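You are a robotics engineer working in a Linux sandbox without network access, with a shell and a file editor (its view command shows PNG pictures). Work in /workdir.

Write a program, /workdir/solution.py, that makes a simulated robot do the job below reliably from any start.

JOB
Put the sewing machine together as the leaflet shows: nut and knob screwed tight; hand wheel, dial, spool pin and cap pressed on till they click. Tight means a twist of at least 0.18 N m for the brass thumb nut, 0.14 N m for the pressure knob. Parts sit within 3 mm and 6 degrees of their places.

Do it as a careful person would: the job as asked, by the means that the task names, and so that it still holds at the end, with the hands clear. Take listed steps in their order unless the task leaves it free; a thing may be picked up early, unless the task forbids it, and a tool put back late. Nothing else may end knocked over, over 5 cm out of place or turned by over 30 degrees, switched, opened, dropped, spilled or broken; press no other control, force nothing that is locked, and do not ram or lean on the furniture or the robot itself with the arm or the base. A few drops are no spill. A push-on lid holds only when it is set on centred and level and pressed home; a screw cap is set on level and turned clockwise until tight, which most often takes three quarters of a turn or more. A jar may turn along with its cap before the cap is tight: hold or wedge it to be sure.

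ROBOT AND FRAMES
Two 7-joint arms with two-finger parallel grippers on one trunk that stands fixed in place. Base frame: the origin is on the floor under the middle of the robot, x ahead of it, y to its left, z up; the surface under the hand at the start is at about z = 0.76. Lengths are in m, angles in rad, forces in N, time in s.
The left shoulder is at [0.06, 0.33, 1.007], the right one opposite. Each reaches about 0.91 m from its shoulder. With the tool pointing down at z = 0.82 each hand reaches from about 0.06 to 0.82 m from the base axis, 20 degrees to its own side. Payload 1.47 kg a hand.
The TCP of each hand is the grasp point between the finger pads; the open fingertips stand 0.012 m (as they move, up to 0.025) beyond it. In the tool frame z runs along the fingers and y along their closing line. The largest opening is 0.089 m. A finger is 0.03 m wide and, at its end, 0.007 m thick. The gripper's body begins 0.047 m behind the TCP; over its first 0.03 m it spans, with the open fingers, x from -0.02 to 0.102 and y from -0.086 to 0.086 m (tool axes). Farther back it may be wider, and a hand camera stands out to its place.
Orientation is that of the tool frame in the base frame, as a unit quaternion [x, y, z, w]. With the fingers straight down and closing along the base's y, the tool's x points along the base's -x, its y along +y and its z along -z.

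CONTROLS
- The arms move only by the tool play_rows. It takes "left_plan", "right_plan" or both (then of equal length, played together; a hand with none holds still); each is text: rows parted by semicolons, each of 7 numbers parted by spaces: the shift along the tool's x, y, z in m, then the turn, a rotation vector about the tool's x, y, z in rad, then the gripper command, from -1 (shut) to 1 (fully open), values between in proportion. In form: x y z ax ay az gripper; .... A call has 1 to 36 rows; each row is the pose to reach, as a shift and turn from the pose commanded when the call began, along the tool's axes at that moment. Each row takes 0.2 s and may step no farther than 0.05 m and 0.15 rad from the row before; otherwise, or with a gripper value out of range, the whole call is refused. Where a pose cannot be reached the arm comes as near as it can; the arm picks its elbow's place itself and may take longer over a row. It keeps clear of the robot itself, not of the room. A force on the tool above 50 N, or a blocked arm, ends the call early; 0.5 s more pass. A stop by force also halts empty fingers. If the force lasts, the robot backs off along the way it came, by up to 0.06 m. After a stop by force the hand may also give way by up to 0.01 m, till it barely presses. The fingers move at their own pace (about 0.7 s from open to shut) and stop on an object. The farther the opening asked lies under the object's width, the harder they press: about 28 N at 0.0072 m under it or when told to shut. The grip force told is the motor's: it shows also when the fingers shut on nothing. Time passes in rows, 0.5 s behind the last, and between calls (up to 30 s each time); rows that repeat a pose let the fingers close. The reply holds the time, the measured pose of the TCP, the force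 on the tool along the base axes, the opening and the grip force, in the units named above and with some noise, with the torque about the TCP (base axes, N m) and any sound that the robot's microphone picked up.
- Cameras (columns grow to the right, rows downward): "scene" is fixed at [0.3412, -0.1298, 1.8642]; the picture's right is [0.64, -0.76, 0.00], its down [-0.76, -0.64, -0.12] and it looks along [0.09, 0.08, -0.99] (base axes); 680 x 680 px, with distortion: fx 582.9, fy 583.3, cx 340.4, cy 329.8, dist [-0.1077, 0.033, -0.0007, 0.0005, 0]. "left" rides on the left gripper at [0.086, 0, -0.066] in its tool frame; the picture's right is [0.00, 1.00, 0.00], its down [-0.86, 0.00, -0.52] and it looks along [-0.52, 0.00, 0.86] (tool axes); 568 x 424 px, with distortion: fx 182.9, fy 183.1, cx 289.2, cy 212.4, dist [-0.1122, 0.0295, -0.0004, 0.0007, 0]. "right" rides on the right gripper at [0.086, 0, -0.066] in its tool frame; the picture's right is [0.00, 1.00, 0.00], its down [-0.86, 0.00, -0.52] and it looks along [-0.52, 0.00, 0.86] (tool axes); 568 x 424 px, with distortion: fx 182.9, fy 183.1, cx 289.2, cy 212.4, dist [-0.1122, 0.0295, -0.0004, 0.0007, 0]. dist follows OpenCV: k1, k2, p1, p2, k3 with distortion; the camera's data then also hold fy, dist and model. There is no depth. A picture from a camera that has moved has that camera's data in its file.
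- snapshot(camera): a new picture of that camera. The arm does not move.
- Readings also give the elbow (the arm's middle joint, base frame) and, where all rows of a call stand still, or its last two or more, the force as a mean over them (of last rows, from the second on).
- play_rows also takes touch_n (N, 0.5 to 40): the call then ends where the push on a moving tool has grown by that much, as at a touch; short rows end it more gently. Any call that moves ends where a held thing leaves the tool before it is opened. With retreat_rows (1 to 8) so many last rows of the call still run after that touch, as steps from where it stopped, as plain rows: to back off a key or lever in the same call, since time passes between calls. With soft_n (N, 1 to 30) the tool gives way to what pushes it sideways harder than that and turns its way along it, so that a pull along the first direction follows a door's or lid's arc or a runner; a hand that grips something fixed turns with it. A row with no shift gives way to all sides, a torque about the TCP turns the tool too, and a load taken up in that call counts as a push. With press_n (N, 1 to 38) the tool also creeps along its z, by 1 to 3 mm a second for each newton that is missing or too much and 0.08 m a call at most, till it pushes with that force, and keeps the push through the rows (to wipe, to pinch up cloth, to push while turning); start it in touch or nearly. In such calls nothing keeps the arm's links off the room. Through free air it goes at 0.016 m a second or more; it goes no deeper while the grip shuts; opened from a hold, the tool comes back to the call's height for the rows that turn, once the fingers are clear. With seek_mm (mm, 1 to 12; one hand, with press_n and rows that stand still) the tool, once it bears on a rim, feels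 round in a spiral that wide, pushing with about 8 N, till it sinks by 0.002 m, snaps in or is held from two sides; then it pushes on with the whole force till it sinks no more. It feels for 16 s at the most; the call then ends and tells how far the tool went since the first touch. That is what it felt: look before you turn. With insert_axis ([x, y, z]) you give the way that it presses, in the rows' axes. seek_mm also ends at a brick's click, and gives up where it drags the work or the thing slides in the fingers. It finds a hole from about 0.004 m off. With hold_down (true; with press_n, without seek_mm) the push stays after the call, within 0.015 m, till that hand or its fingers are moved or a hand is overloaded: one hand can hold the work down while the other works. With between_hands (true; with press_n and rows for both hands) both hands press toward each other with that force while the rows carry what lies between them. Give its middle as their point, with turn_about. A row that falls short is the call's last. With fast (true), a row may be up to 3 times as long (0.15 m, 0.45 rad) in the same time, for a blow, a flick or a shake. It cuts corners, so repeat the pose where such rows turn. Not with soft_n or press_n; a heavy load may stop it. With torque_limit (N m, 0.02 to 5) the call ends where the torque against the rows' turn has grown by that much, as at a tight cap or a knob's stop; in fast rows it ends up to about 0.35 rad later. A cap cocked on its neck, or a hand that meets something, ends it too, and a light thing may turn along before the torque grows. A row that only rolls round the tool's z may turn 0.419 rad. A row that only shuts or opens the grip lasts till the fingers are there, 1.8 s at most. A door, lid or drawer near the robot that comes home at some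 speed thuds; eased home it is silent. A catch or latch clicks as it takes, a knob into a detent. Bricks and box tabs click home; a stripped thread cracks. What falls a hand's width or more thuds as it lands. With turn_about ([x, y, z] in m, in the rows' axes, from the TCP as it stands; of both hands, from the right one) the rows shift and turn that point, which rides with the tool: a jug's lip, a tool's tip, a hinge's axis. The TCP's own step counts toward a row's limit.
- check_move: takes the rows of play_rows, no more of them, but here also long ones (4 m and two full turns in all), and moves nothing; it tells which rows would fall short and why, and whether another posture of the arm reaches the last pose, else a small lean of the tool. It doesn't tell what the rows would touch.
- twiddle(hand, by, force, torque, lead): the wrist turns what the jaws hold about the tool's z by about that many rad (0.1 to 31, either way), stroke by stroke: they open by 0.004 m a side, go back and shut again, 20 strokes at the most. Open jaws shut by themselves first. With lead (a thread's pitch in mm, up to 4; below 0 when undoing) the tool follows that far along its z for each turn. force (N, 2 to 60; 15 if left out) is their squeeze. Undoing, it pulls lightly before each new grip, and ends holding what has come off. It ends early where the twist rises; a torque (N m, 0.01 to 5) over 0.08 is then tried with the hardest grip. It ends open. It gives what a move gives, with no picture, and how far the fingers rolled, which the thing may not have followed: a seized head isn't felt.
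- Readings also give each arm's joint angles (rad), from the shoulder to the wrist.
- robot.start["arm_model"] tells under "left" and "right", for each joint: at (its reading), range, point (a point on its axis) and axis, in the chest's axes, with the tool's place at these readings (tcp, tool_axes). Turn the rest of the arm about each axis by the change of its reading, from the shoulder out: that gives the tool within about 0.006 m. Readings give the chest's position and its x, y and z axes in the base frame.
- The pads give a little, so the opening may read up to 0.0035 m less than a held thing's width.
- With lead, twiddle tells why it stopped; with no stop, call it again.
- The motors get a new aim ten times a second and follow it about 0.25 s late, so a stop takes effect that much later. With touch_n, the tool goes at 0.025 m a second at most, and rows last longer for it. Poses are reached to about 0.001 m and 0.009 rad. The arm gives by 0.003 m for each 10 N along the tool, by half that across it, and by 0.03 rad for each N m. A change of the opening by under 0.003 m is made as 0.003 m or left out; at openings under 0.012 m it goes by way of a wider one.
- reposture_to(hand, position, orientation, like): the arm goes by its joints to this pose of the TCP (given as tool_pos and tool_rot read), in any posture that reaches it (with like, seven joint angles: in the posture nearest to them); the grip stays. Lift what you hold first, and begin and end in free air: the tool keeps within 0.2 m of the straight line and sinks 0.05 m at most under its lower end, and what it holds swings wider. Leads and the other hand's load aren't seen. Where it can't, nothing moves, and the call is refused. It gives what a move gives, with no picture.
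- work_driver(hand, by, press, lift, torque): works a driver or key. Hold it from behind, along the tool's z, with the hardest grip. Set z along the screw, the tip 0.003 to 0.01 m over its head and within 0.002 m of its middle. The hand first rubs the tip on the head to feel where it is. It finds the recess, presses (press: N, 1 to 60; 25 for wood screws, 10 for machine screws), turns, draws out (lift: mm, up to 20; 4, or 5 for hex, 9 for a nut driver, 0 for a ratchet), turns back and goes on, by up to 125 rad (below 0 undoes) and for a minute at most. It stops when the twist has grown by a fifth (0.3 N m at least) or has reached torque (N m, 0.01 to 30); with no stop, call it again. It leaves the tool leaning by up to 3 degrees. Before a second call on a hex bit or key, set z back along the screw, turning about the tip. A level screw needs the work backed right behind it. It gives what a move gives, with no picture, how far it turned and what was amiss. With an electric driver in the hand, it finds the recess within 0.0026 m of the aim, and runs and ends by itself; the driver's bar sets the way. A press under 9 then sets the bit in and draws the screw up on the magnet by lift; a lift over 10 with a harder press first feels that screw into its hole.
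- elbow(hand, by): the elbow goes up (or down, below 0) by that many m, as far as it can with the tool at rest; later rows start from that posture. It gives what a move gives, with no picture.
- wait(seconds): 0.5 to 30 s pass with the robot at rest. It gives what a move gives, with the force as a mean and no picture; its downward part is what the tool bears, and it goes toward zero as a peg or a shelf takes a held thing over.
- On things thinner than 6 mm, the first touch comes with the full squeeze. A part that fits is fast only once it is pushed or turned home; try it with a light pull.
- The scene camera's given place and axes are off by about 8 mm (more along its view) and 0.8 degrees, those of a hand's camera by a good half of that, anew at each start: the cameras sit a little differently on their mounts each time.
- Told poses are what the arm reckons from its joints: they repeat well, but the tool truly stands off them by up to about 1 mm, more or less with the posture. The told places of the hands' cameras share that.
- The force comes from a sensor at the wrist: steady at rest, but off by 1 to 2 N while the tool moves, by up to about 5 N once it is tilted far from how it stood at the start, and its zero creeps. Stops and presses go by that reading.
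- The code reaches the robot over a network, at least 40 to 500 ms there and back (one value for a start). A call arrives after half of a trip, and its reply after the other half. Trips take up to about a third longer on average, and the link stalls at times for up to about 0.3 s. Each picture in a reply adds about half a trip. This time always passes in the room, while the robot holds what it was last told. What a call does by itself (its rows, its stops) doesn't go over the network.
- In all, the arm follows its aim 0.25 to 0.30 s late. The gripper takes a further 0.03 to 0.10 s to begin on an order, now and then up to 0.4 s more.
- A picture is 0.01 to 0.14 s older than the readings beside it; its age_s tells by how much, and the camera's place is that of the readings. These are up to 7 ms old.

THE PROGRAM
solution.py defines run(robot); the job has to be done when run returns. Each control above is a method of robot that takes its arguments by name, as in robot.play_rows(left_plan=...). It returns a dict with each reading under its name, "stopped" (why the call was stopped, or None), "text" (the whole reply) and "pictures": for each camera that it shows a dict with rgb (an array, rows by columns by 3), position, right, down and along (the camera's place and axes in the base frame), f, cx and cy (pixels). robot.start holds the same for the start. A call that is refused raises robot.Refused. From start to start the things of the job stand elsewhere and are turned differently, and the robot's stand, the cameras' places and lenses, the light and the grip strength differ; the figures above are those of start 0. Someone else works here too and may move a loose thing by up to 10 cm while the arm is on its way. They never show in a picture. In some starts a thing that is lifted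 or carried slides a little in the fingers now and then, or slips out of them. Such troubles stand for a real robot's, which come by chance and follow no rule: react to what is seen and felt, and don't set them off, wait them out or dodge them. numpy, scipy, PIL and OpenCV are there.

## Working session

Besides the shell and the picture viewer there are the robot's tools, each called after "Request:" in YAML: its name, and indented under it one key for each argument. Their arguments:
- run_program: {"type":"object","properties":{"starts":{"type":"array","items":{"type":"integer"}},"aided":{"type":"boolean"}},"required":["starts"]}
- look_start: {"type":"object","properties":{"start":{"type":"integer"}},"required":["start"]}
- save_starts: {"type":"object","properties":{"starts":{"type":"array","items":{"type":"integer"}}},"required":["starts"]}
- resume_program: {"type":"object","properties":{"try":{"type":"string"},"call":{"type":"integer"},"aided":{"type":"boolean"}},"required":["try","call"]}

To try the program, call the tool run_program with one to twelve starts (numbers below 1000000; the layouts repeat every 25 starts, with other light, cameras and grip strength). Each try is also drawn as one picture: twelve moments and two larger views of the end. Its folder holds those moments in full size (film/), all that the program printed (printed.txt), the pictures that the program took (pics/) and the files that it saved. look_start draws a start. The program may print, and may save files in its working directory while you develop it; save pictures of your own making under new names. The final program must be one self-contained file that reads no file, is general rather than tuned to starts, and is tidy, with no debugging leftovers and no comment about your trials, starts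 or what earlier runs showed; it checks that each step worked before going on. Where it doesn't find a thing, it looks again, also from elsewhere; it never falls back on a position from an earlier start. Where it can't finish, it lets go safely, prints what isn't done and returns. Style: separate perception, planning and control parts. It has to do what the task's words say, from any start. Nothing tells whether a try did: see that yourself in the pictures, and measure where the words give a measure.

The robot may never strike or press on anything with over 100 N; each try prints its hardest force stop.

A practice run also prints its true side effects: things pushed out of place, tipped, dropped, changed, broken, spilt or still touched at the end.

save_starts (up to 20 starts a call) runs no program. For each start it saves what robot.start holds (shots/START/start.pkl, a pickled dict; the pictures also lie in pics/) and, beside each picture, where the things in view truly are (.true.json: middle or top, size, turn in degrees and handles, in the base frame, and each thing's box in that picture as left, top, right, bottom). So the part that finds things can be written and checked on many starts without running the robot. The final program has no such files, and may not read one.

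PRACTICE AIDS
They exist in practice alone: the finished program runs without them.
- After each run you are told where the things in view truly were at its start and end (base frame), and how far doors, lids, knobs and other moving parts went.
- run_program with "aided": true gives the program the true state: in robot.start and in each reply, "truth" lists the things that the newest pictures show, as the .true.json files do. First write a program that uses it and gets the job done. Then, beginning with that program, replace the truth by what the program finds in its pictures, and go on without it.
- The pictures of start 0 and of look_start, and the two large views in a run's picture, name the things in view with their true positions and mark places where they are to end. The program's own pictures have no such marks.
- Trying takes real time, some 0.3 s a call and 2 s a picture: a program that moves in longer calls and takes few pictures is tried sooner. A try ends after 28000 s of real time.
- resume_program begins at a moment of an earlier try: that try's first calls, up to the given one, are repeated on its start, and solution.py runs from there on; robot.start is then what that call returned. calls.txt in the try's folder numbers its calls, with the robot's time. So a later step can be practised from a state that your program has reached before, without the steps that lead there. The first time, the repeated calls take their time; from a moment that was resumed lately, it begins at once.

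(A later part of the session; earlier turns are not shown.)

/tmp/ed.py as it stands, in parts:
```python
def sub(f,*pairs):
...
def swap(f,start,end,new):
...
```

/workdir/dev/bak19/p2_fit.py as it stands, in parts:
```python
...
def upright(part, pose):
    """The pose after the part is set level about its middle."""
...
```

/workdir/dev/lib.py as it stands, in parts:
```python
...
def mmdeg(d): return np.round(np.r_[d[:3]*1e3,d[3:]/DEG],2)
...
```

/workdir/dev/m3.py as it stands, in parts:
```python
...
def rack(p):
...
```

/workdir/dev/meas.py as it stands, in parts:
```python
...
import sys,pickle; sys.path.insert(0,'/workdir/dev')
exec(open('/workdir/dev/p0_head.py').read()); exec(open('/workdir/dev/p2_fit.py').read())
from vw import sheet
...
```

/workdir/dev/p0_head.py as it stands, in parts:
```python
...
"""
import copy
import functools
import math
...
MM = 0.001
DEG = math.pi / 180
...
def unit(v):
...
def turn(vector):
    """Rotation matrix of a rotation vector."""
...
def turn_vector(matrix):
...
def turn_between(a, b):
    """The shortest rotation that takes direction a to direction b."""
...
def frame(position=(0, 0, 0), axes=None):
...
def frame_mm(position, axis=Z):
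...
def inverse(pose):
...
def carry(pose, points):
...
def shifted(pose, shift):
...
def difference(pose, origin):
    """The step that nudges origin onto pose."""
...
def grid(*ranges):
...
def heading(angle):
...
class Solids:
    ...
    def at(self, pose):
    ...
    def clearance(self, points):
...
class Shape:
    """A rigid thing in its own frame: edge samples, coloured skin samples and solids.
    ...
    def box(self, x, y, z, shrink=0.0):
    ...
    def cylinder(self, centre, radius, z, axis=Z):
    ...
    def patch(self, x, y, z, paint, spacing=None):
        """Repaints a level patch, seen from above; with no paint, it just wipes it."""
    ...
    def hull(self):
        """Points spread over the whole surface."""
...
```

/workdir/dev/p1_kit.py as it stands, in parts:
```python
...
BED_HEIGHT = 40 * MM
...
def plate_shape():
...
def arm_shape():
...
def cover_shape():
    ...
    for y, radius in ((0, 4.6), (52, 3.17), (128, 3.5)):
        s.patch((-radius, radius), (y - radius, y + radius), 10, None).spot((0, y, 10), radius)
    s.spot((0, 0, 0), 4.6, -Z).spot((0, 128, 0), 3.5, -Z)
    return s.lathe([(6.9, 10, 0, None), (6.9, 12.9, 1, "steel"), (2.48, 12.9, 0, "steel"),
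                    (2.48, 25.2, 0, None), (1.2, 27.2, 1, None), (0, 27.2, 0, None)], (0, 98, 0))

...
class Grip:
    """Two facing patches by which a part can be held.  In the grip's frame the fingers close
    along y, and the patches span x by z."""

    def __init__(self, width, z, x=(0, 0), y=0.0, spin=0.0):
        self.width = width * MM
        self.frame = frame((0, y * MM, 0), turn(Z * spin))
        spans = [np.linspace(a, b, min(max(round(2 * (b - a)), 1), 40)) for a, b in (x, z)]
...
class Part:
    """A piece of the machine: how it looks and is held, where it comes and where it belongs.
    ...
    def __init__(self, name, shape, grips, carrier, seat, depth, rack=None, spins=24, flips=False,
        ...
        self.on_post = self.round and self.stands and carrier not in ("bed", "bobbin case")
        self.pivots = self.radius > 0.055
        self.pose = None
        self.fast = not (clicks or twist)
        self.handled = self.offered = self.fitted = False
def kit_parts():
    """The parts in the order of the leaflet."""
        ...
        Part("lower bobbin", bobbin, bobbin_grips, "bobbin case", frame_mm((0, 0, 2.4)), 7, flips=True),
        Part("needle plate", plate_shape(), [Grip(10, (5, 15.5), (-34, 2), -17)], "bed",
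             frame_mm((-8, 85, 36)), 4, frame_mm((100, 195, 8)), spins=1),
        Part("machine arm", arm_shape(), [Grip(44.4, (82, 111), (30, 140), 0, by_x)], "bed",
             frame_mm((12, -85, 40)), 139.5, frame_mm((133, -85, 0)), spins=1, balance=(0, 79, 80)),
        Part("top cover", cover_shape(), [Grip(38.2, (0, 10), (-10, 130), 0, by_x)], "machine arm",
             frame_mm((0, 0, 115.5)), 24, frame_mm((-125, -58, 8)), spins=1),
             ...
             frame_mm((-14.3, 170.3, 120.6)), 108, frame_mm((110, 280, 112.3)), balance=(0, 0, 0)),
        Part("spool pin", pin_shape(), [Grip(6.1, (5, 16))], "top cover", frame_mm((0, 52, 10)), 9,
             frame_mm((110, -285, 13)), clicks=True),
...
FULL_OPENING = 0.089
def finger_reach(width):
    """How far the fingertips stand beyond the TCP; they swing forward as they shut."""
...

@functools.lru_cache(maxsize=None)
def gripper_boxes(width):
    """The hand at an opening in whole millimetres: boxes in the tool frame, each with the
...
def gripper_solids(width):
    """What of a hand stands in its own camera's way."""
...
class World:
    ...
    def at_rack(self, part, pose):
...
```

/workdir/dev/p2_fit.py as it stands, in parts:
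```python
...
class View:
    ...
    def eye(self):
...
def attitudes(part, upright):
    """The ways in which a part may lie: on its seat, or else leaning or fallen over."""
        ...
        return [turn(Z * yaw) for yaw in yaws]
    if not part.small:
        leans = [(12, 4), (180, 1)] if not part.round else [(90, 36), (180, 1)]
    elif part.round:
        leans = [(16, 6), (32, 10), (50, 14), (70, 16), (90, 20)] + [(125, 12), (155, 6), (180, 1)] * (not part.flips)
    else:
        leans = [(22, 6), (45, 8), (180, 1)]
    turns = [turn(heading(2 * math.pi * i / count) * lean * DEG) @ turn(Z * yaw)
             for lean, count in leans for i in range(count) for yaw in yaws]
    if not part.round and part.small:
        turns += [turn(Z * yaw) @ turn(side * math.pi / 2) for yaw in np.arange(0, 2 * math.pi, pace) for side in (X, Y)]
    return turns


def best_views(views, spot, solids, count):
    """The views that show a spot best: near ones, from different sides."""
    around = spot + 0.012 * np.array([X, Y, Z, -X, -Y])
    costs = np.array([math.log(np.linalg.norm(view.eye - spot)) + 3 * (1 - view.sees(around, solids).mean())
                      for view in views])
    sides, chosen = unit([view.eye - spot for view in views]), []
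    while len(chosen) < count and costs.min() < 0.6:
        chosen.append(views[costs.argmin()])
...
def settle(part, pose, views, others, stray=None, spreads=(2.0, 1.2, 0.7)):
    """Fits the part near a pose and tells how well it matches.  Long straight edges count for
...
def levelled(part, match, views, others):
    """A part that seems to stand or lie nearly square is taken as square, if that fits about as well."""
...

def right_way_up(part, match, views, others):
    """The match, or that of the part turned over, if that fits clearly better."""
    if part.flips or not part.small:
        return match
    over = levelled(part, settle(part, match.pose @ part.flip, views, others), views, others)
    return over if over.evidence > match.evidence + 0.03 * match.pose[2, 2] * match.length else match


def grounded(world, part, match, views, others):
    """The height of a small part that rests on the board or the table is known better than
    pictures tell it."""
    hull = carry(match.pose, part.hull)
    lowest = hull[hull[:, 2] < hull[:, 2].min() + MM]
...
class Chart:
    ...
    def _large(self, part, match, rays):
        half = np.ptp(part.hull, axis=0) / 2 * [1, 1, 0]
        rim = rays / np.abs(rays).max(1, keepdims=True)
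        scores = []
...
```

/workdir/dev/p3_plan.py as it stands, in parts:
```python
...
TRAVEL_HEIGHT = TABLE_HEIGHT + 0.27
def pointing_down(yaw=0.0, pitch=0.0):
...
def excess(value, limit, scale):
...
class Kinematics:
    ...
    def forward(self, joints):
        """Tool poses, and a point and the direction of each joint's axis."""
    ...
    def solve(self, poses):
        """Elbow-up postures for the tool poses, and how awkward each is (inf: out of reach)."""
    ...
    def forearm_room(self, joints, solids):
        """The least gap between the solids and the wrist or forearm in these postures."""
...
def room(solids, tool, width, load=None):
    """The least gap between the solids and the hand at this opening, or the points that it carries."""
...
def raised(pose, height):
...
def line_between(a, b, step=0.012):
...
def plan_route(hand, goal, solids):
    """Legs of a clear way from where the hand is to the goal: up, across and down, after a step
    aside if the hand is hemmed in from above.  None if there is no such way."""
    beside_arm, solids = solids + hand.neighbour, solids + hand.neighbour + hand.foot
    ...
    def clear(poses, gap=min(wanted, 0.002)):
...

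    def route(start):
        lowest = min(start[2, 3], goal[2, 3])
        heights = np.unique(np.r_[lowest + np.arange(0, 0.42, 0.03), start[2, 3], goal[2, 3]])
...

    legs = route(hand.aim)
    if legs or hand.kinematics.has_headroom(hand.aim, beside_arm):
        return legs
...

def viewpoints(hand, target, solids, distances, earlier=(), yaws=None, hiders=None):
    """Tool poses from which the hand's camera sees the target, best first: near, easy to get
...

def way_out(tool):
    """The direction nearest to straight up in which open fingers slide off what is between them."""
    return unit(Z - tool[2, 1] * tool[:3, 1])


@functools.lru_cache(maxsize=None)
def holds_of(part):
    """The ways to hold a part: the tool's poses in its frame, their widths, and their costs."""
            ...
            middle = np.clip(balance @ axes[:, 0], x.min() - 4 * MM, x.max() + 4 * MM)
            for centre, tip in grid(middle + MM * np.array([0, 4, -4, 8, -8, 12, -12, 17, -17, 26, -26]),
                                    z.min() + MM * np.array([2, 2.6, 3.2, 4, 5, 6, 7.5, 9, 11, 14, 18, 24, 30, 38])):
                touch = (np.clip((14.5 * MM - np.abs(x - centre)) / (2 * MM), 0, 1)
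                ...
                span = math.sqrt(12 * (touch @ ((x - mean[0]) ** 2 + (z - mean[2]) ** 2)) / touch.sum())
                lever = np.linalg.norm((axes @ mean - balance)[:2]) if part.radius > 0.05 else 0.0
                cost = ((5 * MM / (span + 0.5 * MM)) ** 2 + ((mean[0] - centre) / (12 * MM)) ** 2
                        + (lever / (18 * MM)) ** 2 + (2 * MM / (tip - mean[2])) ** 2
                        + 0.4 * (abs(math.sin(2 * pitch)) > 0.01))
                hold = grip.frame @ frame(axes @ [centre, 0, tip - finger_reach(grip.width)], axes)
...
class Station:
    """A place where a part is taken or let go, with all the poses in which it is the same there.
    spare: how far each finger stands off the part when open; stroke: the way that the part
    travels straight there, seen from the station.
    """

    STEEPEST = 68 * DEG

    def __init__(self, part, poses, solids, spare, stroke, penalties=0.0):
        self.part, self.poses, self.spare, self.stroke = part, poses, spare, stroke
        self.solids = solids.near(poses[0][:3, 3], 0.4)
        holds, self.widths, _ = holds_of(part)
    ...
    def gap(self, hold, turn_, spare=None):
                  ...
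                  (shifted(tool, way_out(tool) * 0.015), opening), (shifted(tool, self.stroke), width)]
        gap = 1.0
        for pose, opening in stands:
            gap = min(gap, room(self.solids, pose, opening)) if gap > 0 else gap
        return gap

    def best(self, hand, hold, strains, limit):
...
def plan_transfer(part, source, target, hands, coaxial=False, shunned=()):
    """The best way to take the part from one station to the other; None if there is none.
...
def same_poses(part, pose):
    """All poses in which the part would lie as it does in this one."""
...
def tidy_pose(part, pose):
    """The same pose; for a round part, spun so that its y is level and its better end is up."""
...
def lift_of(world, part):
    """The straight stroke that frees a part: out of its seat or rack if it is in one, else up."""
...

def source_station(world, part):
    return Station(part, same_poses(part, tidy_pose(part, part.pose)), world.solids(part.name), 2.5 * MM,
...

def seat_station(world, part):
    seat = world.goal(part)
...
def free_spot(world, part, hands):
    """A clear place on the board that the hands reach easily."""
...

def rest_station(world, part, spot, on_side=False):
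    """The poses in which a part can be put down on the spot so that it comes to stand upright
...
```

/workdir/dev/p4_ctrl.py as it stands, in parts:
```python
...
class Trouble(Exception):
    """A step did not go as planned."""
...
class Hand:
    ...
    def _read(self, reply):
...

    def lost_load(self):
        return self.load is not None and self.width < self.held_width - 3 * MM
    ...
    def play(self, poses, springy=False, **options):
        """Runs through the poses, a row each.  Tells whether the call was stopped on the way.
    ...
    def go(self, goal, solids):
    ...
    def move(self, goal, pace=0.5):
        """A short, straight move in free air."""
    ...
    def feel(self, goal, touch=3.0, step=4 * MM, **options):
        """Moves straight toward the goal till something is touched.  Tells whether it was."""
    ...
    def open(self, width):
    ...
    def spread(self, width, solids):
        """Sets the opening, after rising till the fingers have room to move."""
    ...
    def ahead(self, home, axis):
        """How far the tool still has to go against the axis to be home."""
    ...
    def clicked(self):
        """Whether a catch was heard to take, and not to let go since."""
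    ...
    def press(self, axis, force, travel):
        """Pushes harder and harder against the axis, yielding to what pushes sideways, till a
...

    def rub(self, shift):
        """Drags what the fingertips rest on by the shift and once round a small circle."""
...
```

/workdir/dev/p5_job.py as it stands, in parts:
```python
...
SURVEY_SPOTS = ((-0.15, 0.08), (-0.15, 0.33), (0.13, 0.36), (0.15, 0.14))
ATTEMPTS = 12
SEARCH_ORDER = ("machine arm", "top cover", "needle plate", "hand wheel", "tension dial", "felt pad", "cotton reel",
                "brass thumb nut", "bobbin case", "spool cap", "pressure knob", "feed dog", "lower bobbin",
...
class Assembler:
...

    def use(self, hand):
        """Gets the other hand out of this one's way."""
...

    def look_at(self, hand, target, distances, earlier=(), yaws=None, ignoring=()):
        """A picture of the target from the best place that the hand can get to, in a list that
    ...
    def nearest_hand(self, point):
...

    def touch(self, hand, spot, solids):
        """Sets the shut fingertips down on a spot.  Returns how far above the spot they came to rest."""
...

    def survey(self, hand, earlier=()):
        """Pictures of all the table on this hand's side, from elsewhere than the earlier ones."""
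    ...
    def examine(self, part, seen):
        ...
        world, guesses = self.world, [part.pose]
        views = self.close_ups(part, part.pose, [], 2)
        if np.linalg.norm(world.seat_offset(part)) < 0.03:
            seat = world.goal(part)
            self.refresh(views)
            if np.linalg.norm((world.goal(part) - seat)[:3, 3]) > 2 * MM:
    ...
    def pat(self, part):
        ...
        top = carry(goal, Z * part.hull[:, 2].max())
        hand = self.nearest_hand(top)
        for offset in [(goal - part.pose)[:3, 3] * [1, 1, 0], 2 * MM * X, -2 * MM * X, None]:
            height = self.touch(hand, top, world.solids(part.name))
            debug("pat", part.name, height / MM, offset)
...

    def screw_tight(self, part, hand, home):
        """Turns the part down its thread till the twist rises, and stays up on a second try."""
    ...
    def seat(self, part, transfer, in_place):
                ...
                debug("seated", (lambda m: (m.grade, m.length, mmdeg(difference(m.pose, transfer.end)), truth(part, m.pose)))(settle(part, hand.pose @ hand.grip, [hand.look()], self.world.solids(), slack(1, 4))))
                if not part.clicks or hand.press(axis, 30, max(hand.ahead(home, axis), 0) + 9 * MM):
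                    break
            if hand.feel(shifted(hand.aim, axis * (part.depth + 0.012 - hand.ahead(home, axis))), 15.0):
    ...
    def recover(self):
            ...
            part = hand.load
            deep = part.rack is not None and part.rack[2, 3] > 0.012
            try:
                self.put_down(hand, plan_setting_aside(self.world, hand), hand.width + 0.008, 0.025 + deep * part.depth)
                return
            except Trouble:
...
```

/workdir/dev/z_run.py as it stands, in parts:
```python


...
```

View /tmp/a.png

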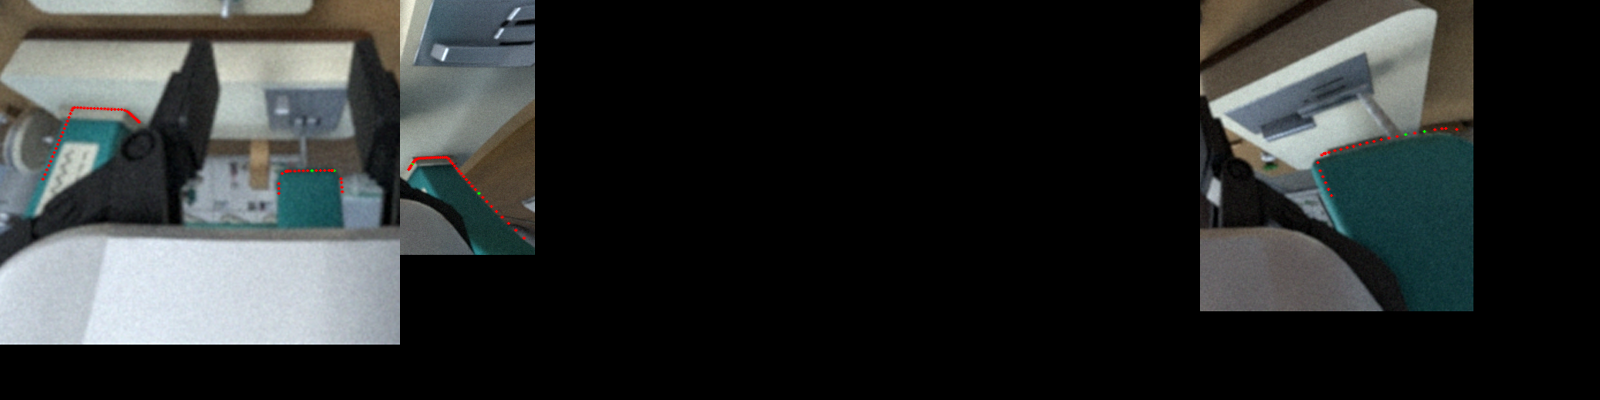

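```bash
cd /workdir/dev; ./tr.sh 021_start110 left 222 224 250 | cut -c1-250 | tail -4; cat > /tmp/e3.py <<'E'
exec(open('/tmp/ed.py').read())
# ---- shapes and grips
sub('p1_kit.py',
'''        s.patch((-radius, radius), (y - radius, y + radius), 10, None).spot((0, y, 10), radius)
    s.spot((0, 0, 0), 4.6, -Z).spot((0, 128, 0), 3.5, -Z)
''','''        s.patch((-radius, radius), (y - radius, y + radius), 10, None)
        s.spot((0, y, 10), radius).spot((0, y, 0), radius, -Z)
''',
'''    along y, and the patches span x by z."""

    def __init__(self, width, z, x=(0, 0), y=0.0, spin=0.0):
        self.width = width * MM
''','''    along y, and the patches span x by z.  A grip with a cost is for a part that has fallen over."""

    def __init__(self, width, z, x=(0, 0), y=0.0, spin=0.0, cost=0.0):
        self.width, self.cost = width * MM, cost
''',
'''        Part("needle plate", plate_shape(), [Grip(10, (5, 15.5), (-34, 2), -17)], "bed",
             frame_mm((-8, 85, 36)), 4, frame_mm((100, 195, 8)), spins=1),
        Part("machine arm", arm_shape(), [Grip(44.4, (82, 111), (30, 140), 0, by_x)], "bed",
             frame_mm((12, -85, 40)), 139.5, frame_mm((133, -85, 0)), spins=1, balance=(0, 79, 80)),
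''','''        Part("needle plate", plate_shape(), [Grip(10, (5, 15.5), (-34, 2), -17), Grip(58.2, (0, 4.2), (-45, 45), cost=2)],
             "bed", frame_mm((-8, 85, 36)), 4, frame_mm((100, 195, 8)), spins=1),
        Part("machine arm", arm_shape(), [Grip(44.4, (82, 111), (30, 140), 0, by_x), Grip(48, (8, 72), (-18, 18), cost=2)],
             "bed", frame_mm((12, -85, 40)), 139.5, frame_mm((133, -85, 0)), spins=1, balance=(0, 79, 80)),
''',
'[Grip(6.1, (5, 16))]','[Grip(6.1, (5, 16)), Grip(6.1, (14, 45), cost=2)]',
'''        self.pivots = self.radius > 0.055
''','''        self.pivots = self.radius > 0.055
        self.slender = girth.max() < 0.3 * self.radius
''')
# ---- perception
swap('p2_fit.py','''    if not part.small:
        leans =''','def best_views','''    if part.round:
        leans = [(16, 6), (32, 10), (50, 14), (70, 16), (90, 20)] if part.small else [(20, 8), (65, 24), (92, 48), (115, 24)]
        leans += [(125, 12), (155, 6), (180, 1)] * (not part.flips)
        return [turn(heading(2 * math.pi * i / count) * lean * DEG) for lean, count in leans for i in range(count)]
    leans = [(22, 6), (45, 8)] if part.small else [(16, 4)]
    tilts = [turn(heading(2 * math.pi * i / count) * lean * DEG) for lean, count in leans for i in range(count)]
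    overturned = [turn(Y * math.pi), turn(Y * math.pi / 2), turn(-Y * math.pi / 2)]
    if part.small:
        overturned += [turn(X * math.pi / 2), turn(-X * math.pi / 2)]
    else:
        overturned += [tilt @ over for tilt in tilts for over in overturned[:1 if part.stands else 3]]
    return [turn(Z * yaw) @ axes for yaw in yaws for axes in tilts + overturned] + [
        turn(Z * (yaw + math.pi)) @ axes for yaw in yaws for axes in overturned if len(part.spins) == 2]


''')
swap('p2_fit.py','def right_way_up','def grounded','''def right_way_up(part, match, views, others):
    """The match, or that of the part turned over or round, if that fits clearly better."""
    if part.flips or part.radius > 0.1:
        return match
    about = frame(part.middle, turn(Z * math.pi)) @ frame(-part.middle)
    changes = [part.flip] + [about, about @ part.flip] * (len(part.spins) == 1)
    rivals = [levelled(part, settle(part, match.pose @ change, views, others), views, others) for change in changes]
    return max([match] + rivals, key=lambda rival: rival.evidence - 0.2 * rival.length * (not part.small)
               + 0.015 * rival.pose[2, 2] * match.length)


''')
sub('p2_fit.py','''    while len(chosen) < count and costs.min() < 0.6:''','''    while len(chosen) < count and costs.min(initial=1) < 0.6:''',
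'''        half = np.ptp(part.hull, axis=0) / 2 * [1, 1, 0]
''','''        if not part.stands:
            return ndimage.gaussian_filter(match, 0.3 * part.radius / self.CELL)
        half = np.ptp(part.hull, axis=0) / 2 * [1, 1, 0]
''')
# ---- planning
sub('p3_plan.py','''    """Legs of a clear way from where the hand is to the goal: up, across and down, after a step
    aside if the hand is hemmed in from above.  None if there is no such way."""''',
'''    """Legs of a clear way from where the hand is to the goal: up, across and down, with a step
    aside at an end from which the hand can't just rise.  None if there is no such way."""''',
'    def route(start):\n        lowest','    def route(start, goal):\n        lowest')
swap('p3_plan.py','    legs = route(hand.aim)\n','def viewpoints','''    def step_aside(end):
        """Poses from the end to a near one from which the hand can rise."""
        plumb = turn_between(end[:3, 2], -Z) @ end[:3, :3]
        ways = [Z, -end[:3, 2]] + [heading(angle * DEG) + 0.1 * Z for angle in range(0, 360, 45)]
        asides = np.array([end] + [frame(end[:3, 3] + length * way, axes) for length in (0.05, 0.1, 0.2)
                                   for axes in (end[:3, :3], plumb) for way in ways])
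        highs = np.array([raised(aside, TRAVEL_HEIGHT) for aside in asides])
        (_, low_strain), (joints, strain) = hand.kinematics.solve(asides), hand.kinematics.solve(highs)
        for i in np.flatnonzero(low_strain + strain < 12):
            leg = line_between(end, asides[i]) if i else []
            if hand.kinematics.forearm_room(joints[i:i + 1], beside_arm) > 0 and clear(leg + line_between(asides[i], highs[i])):
                return [end] + leg
        return [end]

    legs = route(hand.aim, goal)
    if legs:
        return legs
    leaving, arriving = step_aside(hand.aim), step_aside(goal)[::-1]
    legs = len(leaving + arriving) > 2 and route(leaving[-1], arriving[0])
    return [leg for leg in [leaving[1:]] + legs + [arriving[1:]] if leg] if legs else None


''')
swap('p3_plan.py','def way_out','@functools','''def way_out(tool):
    """The direction in which open fingers slide off what is between them: as near to straight up
    as may be, unless the tool leans far."""
    return unit(Z - tool[2, 1] * tool[:3, 1]) if tool[2, 2] < -math.cos(40 * DEG) else -tool[:3, 2]


''')
sub('p3_plan.py',
'''            for centre, tip in grid(middle + MM * np.array([0, 4, -4, 8, -8, 12, -12, 17, -17, 26, -26]),
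''','''            for centre, tip in grid(middle + MM * np.array([0, 4, -4, 8, -8, 12, -12, 17, -17, 26, -26, 45, -45]),
''',
'''                lever = np.linalg.norm((axes @ mean - balance)[:2]) if part.radius > 0.05 else 0.0
''','''                lever = (axes @ mean - balance)[0] * (part.radius / 0.13) ** 1.5
''',
'''                        + 0.4 * (abs(math.sin(2 * pitch)) > 0.01))''','''                        + 0.4 * (abs(math.sin(2 * pitch)) > 0.01) + grip.cost)''',
'''    travels straight there, seen from the station.
    """

    STEEPEST = 68 * DEG

    def __init__(self, part, poses, solids, spare, stroke, penalties=0.0):
        self.part, self.poses, self.spare, self.stroke = part, poses, spare, stroke
''','''    travels straight there, seen from the station; falls: for each pose, those through which the
    part topples once it is let go.
    """

    STEEPEST = 80 * DEG

    def __init__(self, part, poses, solids, spare, stroke, penalties=0.0, falls=None):
        self.part, self.poses, self.spare, self.stroke = part, poses, spare, stroke
        self.falls = [[]] * len(poses) if falls is None else falls
''',
'''        gap = 1.0
        for pose, opening in stands:
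''','''        gap = 1.0
        for pose in self.falls[turn_]:
            gap = min(gap, gripper_solids(round(opening / MM)).clearance(carry(inverse(tool) @ pose, self.part.hull[::3])).min() + MM)
        for pose, opening in stands:
''')
swap('p3_plan.py','def source_station','def seat_station','''def source_station(world, part, stroke):
    return Station(part, same_poses(part, tidy_pose(part, part.pose)), world.solids(part.name), 2.5 * MM, stroke)


def rack_station(world, part):
    return Station(part, same_poses(part, world.kit @ part.rack), world.solids(part.name), 2.5 * MM, Z * 0.03)


''')
swap('p3_plan.py','def rest_station',None,'''def rest_station(world, part, spot, tilts):
    """The poses in which a part can be put down on the spot, with one of the tilts and facing any
    way.  With a small tilt it is meant to topple upright."""
    poses, penalties, falls = [], [], []
    for tilt in tilts:
        lean = np.linalg.norm(tilt) * (np.linalg.norm(tilt) < 65 * DEG and part.stands)
        for yaw in np.arange(12) * 30 * DEG:
            axes = turn(Z * yaw) @ turn(tilt)
            pose = frame(np.r_[(spot - axes @ part.middle)[:2], spot[2] - (part.hull @ axes[2]).min()], axes)
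            edge = part.hull[(part.hull @ axes[2]).argmin()]
            fall = [pose @ frame(edge, turn(-share * tilt)) @ frame(-edge) for share in (0.25, 0.5, 1) if lean]
            for change in [np.eye(4)] + [part.flip] * part.flips:
                poses.append(pose @ change)
                penalties.append(np.square(lean / (20 * DEG)))
                falls.append(fall)
    return Station(part, np.array(poses), world.solids(part.name), 2.5 * MM, Z * 0.03, np.array(penalties), falls)


def upright_tilts(part):
    """No tilt, and the tilts from which the part safely falls upright."""
    size = np.ptp(part.hull, axis=0)
    return [0 * Y] + [side * axis * lean * DEG for axis, breadth in ((Y, size[0]), (X, size[1]))[:2 - part.round]
                      for side in (1, -1) for lean in (12, 24, 36, 48, 60)
                      if lean * DEG < math.atan2(breadth, size[2]) - 18 * DEG]


def sideways_tilts(part):
    return [side * axis * math.pi / 2 for axis in (Y, X)[:2 - part.round] for side in (1, -1)]


def elevation(pose):
    return math.asin(np.clip(pose[2, 2], -1, 1))


def plan_move(world, part, hands, shunned, in_place):
    """The next transfer of the part, and whether it ends in its seat; else the part is put down
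    so that it can be taken in a better way.  hands: each hand with a surcharge on its use."""
    goal, pose = world.goal(part), tidy_pose(part, part.pose)
    tilt = abs(elevation(pose) - elevation(goal))
    nearest = min(hands, key=lambda pair: np.linalg.norm(pair[0].kinematics.shoulder - part.pose[:3, 3]))
    spot = free_spot(world, part, [hand for hand, _ in ([nearest] if tilt > 5 * DEG else hands)])
    for stroke in (lift_of(world, part), Z * 0.008):
        def plan(target, coaxial=False):
            return plan_transfer(part, source_station(world, part, stroke), target, hands, coaxial, shunned)

        direct = plan(seat_station(world, part), part.twist > 0 or in_place and goal[2, 2] > 0.9)
        if direct and (tilt < 5 * DEG or part.slender and not part.stands
                       or tilt < (60 if part.stands else 25) * DEG and direct.cost < 10):
            return direct, True
        rest = None
        if part.stands:
            rest = plan(rest_station(world, part, spot, upright_tilts(part)))
        elif not part.slender:
            rest = plan(rack_station(world, part))
        if not rest and part.radius < 0.05 and not (direct and goal[2, 2] > 0.9):
            rest = plan(rest_station(world, part, spot, sideways_tilts(part)))
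        if rest or direct:
            return (rest, False) if rest else (direct, True)
    as_it_lies = turn_vector(turn_between(pose[2, :3], Z))
    return plan(rest_station(world, part, spot, [as_it_lies])), False


def plan_setting_aside(world, hand):
    """A pose on its rack or on a free spot in which the hand can leave what it holds."""
    part, solids = hand.load, world.solids()
    tilts = upright_tilts(part) * part.stands + sideways_tilts(part)
    station = rest_station(world, part, free_spot(world, part, [hand]), tilts)
    racked = np.zeros((0, 4, 4)) if part.rack is None else same_poses(part, world.kit @ part.rack)
    poses = np.r_[racked, station.poses]
    tools = poses @ inverse(hand.grip)
    cost = hand.kinematics.solve(tools)[1] + 5 * (tools[:, 2, 2] + 1)
    cost[len(racked):] += 4 + 10 * (1 - np.abs(station.poses[:, 2, 2]))
    cost += [5 * np.clip(1 - room(solids, tool, hand.width + 0.006) / (2 * MM), 0, 10) for tool in tools]
    return poses[cost.argmin()]


def plan_touches(hand, spots, solids, leans=(0,)):
    """Tool poses in which the shut fingertips just rest on one of the spots, best first."""
    turns = [turn(heading(angle) * lean) @ pointing_down(yaw) for lean in leans
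             for angle in np.arange(8 if lean else 1) * 45 * DEG for yaw in np.arange(16) * 22.5 * DEG]
    tools = np.array([frame(spot - axes[:, 2] * finger_reach(0) + Z * (np.abs(axes[2, :2]) @ [15 * MM, 7 * MM]), axes)
                      for spot in spots for axes in turns])
    joints, strain = hand.kinematics.solve(tools)
    cost = strain + 0.4 * np.abs(joints - hand.joints).max(1) + 8 * (tools[:, 2, 2] + 1)
    for i in np.flatnonzero(np.isfinite(cost)):
        cost[i] += (excess(-room(solids, shifted(tools[i], Z * 0.012), 0), -0.009, 0.001)
                    + excess(-room(hand.neighbour, tools[i], 0), -0.07, 0.015)
                    + excess(-hand.kinematics.forearm_room(joints[i:i + 1], hand.neighbour), -0.04, 0.015))
    return tools[np.argsort(cost)]
''')
# ---- control
sub('p4_ctrl.py','''    def lost_load(self):''','''    def body(self):
        """The hand and the arm as they stand, as solids."""
        shape = Shape()
        for x, y, z, _ in gripper_boxes(round(self.width / MM)):
            shape.box(x, y, z)
        links, joints = Shape(), self.kinematics.forward(self.joints[None])[1][0, [1, 3, 5, 6]] / MM
        for a, b in zip(joints, joints[1:]):
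            links.cylinder(a, 55, (-40, np.linalg.norm(b - a) + 20), b - a)
        return shape.solids.at(self.pose) + links.solids

    def lost_load(self):''',
'''    def rub(self, shift):''','''    def hold_down(self, force):
        """Presses down on what the fingertips rest on, and keeps that up till the hand is moved."""
        self.play([self.aim] * 12, press_n=force, insert_axis=(-self.aim[2, :3]).round(4).tolist(), hold_down=True)

    def rub(self, shift):''')
sub('p0_head.py','import copy\n','import contextlib\nimport copy\n')
# ---- job
swap('p5_job.py','    def use(self, hand):','    def look_at','''    def partner(self, hand):
        return next(other for other in self.hands if other is not hand)

    def use(self, hand):
        """Gets the other hand out of this one's way."""
        if hand is not self.active:
            self.partner(hand).go(self.partner(hand).rest, self.world.solids())
            self.active = hand

''')
swap('p5_job.py','    def touch(self, hand','    def survey','''    def touch(self, hand, tool, solids):
        """Sets the shut fingertips down toward the tool pose.  Returns how far above it they came to rest."""
        if hand.width > 0.005:
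            hand.spread(0.001, self.world.solids())
        hand.go(shifted(tool, Z * 0.015), solids)
        hand.feel(shifted(tool, -Z * 0.01), 2.0, 2 * MM)
        return hand.ahead(tool, Z)

    def touch_bed(self, hand, bed):
        """How far the bed's top lies above its place in that pose."""
        solids = self.world.solids()
        height = self.touch(hand, plan_touches(hand, [carry(bed, np.array([-0.02, 0.01, BED_HEIGHT]))], solids)[0], solids)
        hand.move(shifted(hand.aim, Z * 0.055), 1.0)
        hand.spread(FULL_OPENING, solids)
        if height < -9 * MM:
            raise Trouble("the bed was not felt")
        return height

''')
sub('p5_job.py','''        hand = self.nearest_hand(top)
        for offset in''','''        hand, solids = self.nearest_hand(top), world.solids(part.name)
        self.use(hand)
        tool = plan_touches(hand, [top], solids)[0]
        for offset in''',
'height = self.touch(hand, top, world.solids(part.name))','height = self.touch(hand, tool, solids)',
'''        views = self.close_ups(part, part.pose, [], 2)
''','''        views = self.close_ups(part, part.pose, [], 2)
        if not views:
            raise Trouble("it can't be looked at")
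''',
'''    def screw_tight(self''','''    @contextlib.contextmanager
    def machine_held(self, hand):
        """Has the other hand hold the bed down for the while, if it can get there."""
        helper, solids = self.partner(hand), self.world.solids()
        helper.neighbour = hand.body()
        try:
            for tool in plan_touches(helper, carry(self.world.pose("bed"), BRACE_SPOTS), solids, (0, 15 * DEG, 30 * DEG))[:9:4]:
                with contextlib.suppress(Trouble):
                    if abs(self.touch(helper, tool, solids)) < 6 * MM:
                        helper.hold_down(16)
                        debug("brace", helper.side, carry(inverse(self.world.kit), tool[:3, 3]) / MM, tool[:3, 2], helper.force, helper.reply["stopped"])
                        break
                debug("no brace", helper.reply["stopped"], mmdeg(difference(helper.pose, tool)))
            hand.update(helper.reply)
            yield
        finally:
            if helper.pose[2, 3] < TRAVEL_HEIGHT:
                helper.play(line_between(helper.aim, shifted(helper.aim, Z * 0.02), 0.005))
            helper.go(helper.rest, solids)
            helper.neighbour = hand.berth

    def press_home(self, hand, home, axis):
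        """Presses the held part on till it clicks; a push from the side would tip or shift the machine."""
        with self.machine_held(hand) if axis[2] < 0.5 else contextlib.nullcontext():
            return hand.clicked() or hand.press(axis, 30, max(hand.ahead(home, axis), 0) + 9 * MM)

    def screw_tight(self''',
'hand.press(axis, 30, max(hand.ahead(home, axis), 0) + 9 * MM):\n                    break','self.press_home(hand, home, axis):\n                    break',
'ATTEMPTS = 12\n','BRACE_SPOTS = grid([-46], [-112, -80, -40, 0, 35], [BED_HEIGHT / MM]) * MM\nATTEMPTS = 12\n',
'''            deep = part.rack is not None and part.rack[2, 3] > 0.012
            try:
                self.put_down(hand, plan_setting_aside(self.world, hand), hand.width + 0.008, 0.025 + deep * part.depth)
''','''            pose = plan_setting_aside(self.world, hand)
            deep = part.slender and self.world.at_rack(part, pose)
            try:
                self.put_down(hand, pose, hand.width + 0.008, 0.025 + deep * part.depth)
''')
s=open('/workdir/dev/p4_ctrl.py').read().replace('_read(','update('); open('/workdir/dev/p4_ctrl.py','w').write(s)
sub('p4_ctrl.py','''    def update(self, reply):
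''','''    def update(self, reply):
        """Takes in the readings of a reply."""
''')
E
python /tmp/e3.py && ./build.sh q_dev.py && cat > /tmp/t53.py <<'E'
exec(open('/workdir/dev/lib.py').read())
for p in kit_parts():
    t=time.process_time(); H=holds_of(p); print(p.name,len(H[0]),'r',round(p.radius*1e3),'stands',p.stands,'slender',p.slender,'att',len(attitudes(p,True)),len(attitudes(p,False)),[round(np.linalg.norm(x)/DEG) for x in upright_tilts(p)][-1],round(time.process_time()-t,1))
E
OMP_NUM_THREADS=1 python /tmp/t53.py
```

```text
#222 snapshot {'camera': 'left'} | 
#223 play_rows {'plan': '4 rows .. 0.00093 0.00028 0.00723 0.00064 0.00322 -0.00406 -1.00000'} | t: 565.1 | tool_pos: [0.5667, -0.0074, 1.0574] | force: [0.4, 0.5, -4.0] | mean force: [0.26, 0.45, -4.07] | torque: [-0.08, 0.06, -0.01] | grip_width: 0
#224 play_rows {'plan': '2 rows .. 0.00014 0.00012 0.00085 0.00000 0.00000 0.00000 -1.00000'} | t: 566.2 | tool_pos: [0.5668, -0.0075, 1.0554] | force: [0.5, 0.5, -4.0] | torque: [-0.09, 0.09, -0.01] | grip_width: 0.0439 | grasp_force: 28.8 | 

2740 ../solution.py
bobbin case 4344 r 17 stands True slender False att 1 85 48 1.2
feed dog 21672 r 18 stands True slender False att 23 384 36 6.0
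lower bobbin 4768 r 12 stands True slender False att 1 66 36 1.1
needle plate 8740 r 54 stands True slender False att 72 528 48 4.7
machine arm 5495 r 128 stands False slender False att 72 912 36 3.5
top cover 4308 r 85 stands True slender False att 72 528 60 1.1
brass thumb nut 4565 r 15 stands True slender False att 1 85 36 0.8
pressure knob 4580 r 15 stands True slender False att 1 85 36 0.8
needle bar 3871 r 63 stands False slender True att 1 123 0 0.9
spool pin 3453 r 33 stands False slender True att 1 85 0 1.9
tension dial 4585 r 20 stands False slender False att 1 85 24 0.8
hand wheel 4224 r 38 stands False slender False att 1 85 48 0.9
winder bobbin 4768 r 12 stands True slender False att 1 66 36 0.9
felt pad 4332 r 14 stands True slender False att 1 66 60 0.9
cotton reel 4928 r 24 stands True slender False att 1 66 12 1.4
spool cap 4573 r 13 stands True slender False att 1 85 36 1.3
```

```bash
cd /workdir; ls dev; wc -l dev/p*.py dev/q_dev.py dev/z_run.py; cat dev/cfg.json; ls runs | tail -20; df -h /workdir | tail -1
```

```text
__pycache__
bak19
bak20
bak21
build.sh
cal006_left.npy
cal006_right.npy
cfg.json
clean.py
clean_solution.py
e1.py
e2.py
e3.py
fake.py
lib.py
m1.py
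m2.py
m3.py
meas.py
ortho.py
p0_head.py
p1_kit.py
p2_fit.py
p3_plan.py
p4_ctrl.py
p5_job.py
poses.pkl
pr.sh
q_collect.py
q_dev.py
tr.sh
vw.py
xlib.py
z_run.py
   358 dev/p0_head.py
   373 dev/p1_kit.py
   632 dev/p2_fit.py
   501 dev/p3_plan.py
   275 dev/p4_ctrl.py
   545 dev/p5_job.py
    56 dev/q_dev.py
    14 dev/z_run.py
  2754 total
{"until":null,"state":null}
019_start50
019_start51
019_start64
019_start69
020_start76
020_start77
020_start79
020_start80
020_start82
020_start91
020_start93
020_start95
021_start103
021_start106
021_start108
021_start109
021_start110
021_start111
021_start112
021_start113
/dev/vda        252G  7.5G   74G  10% /
```

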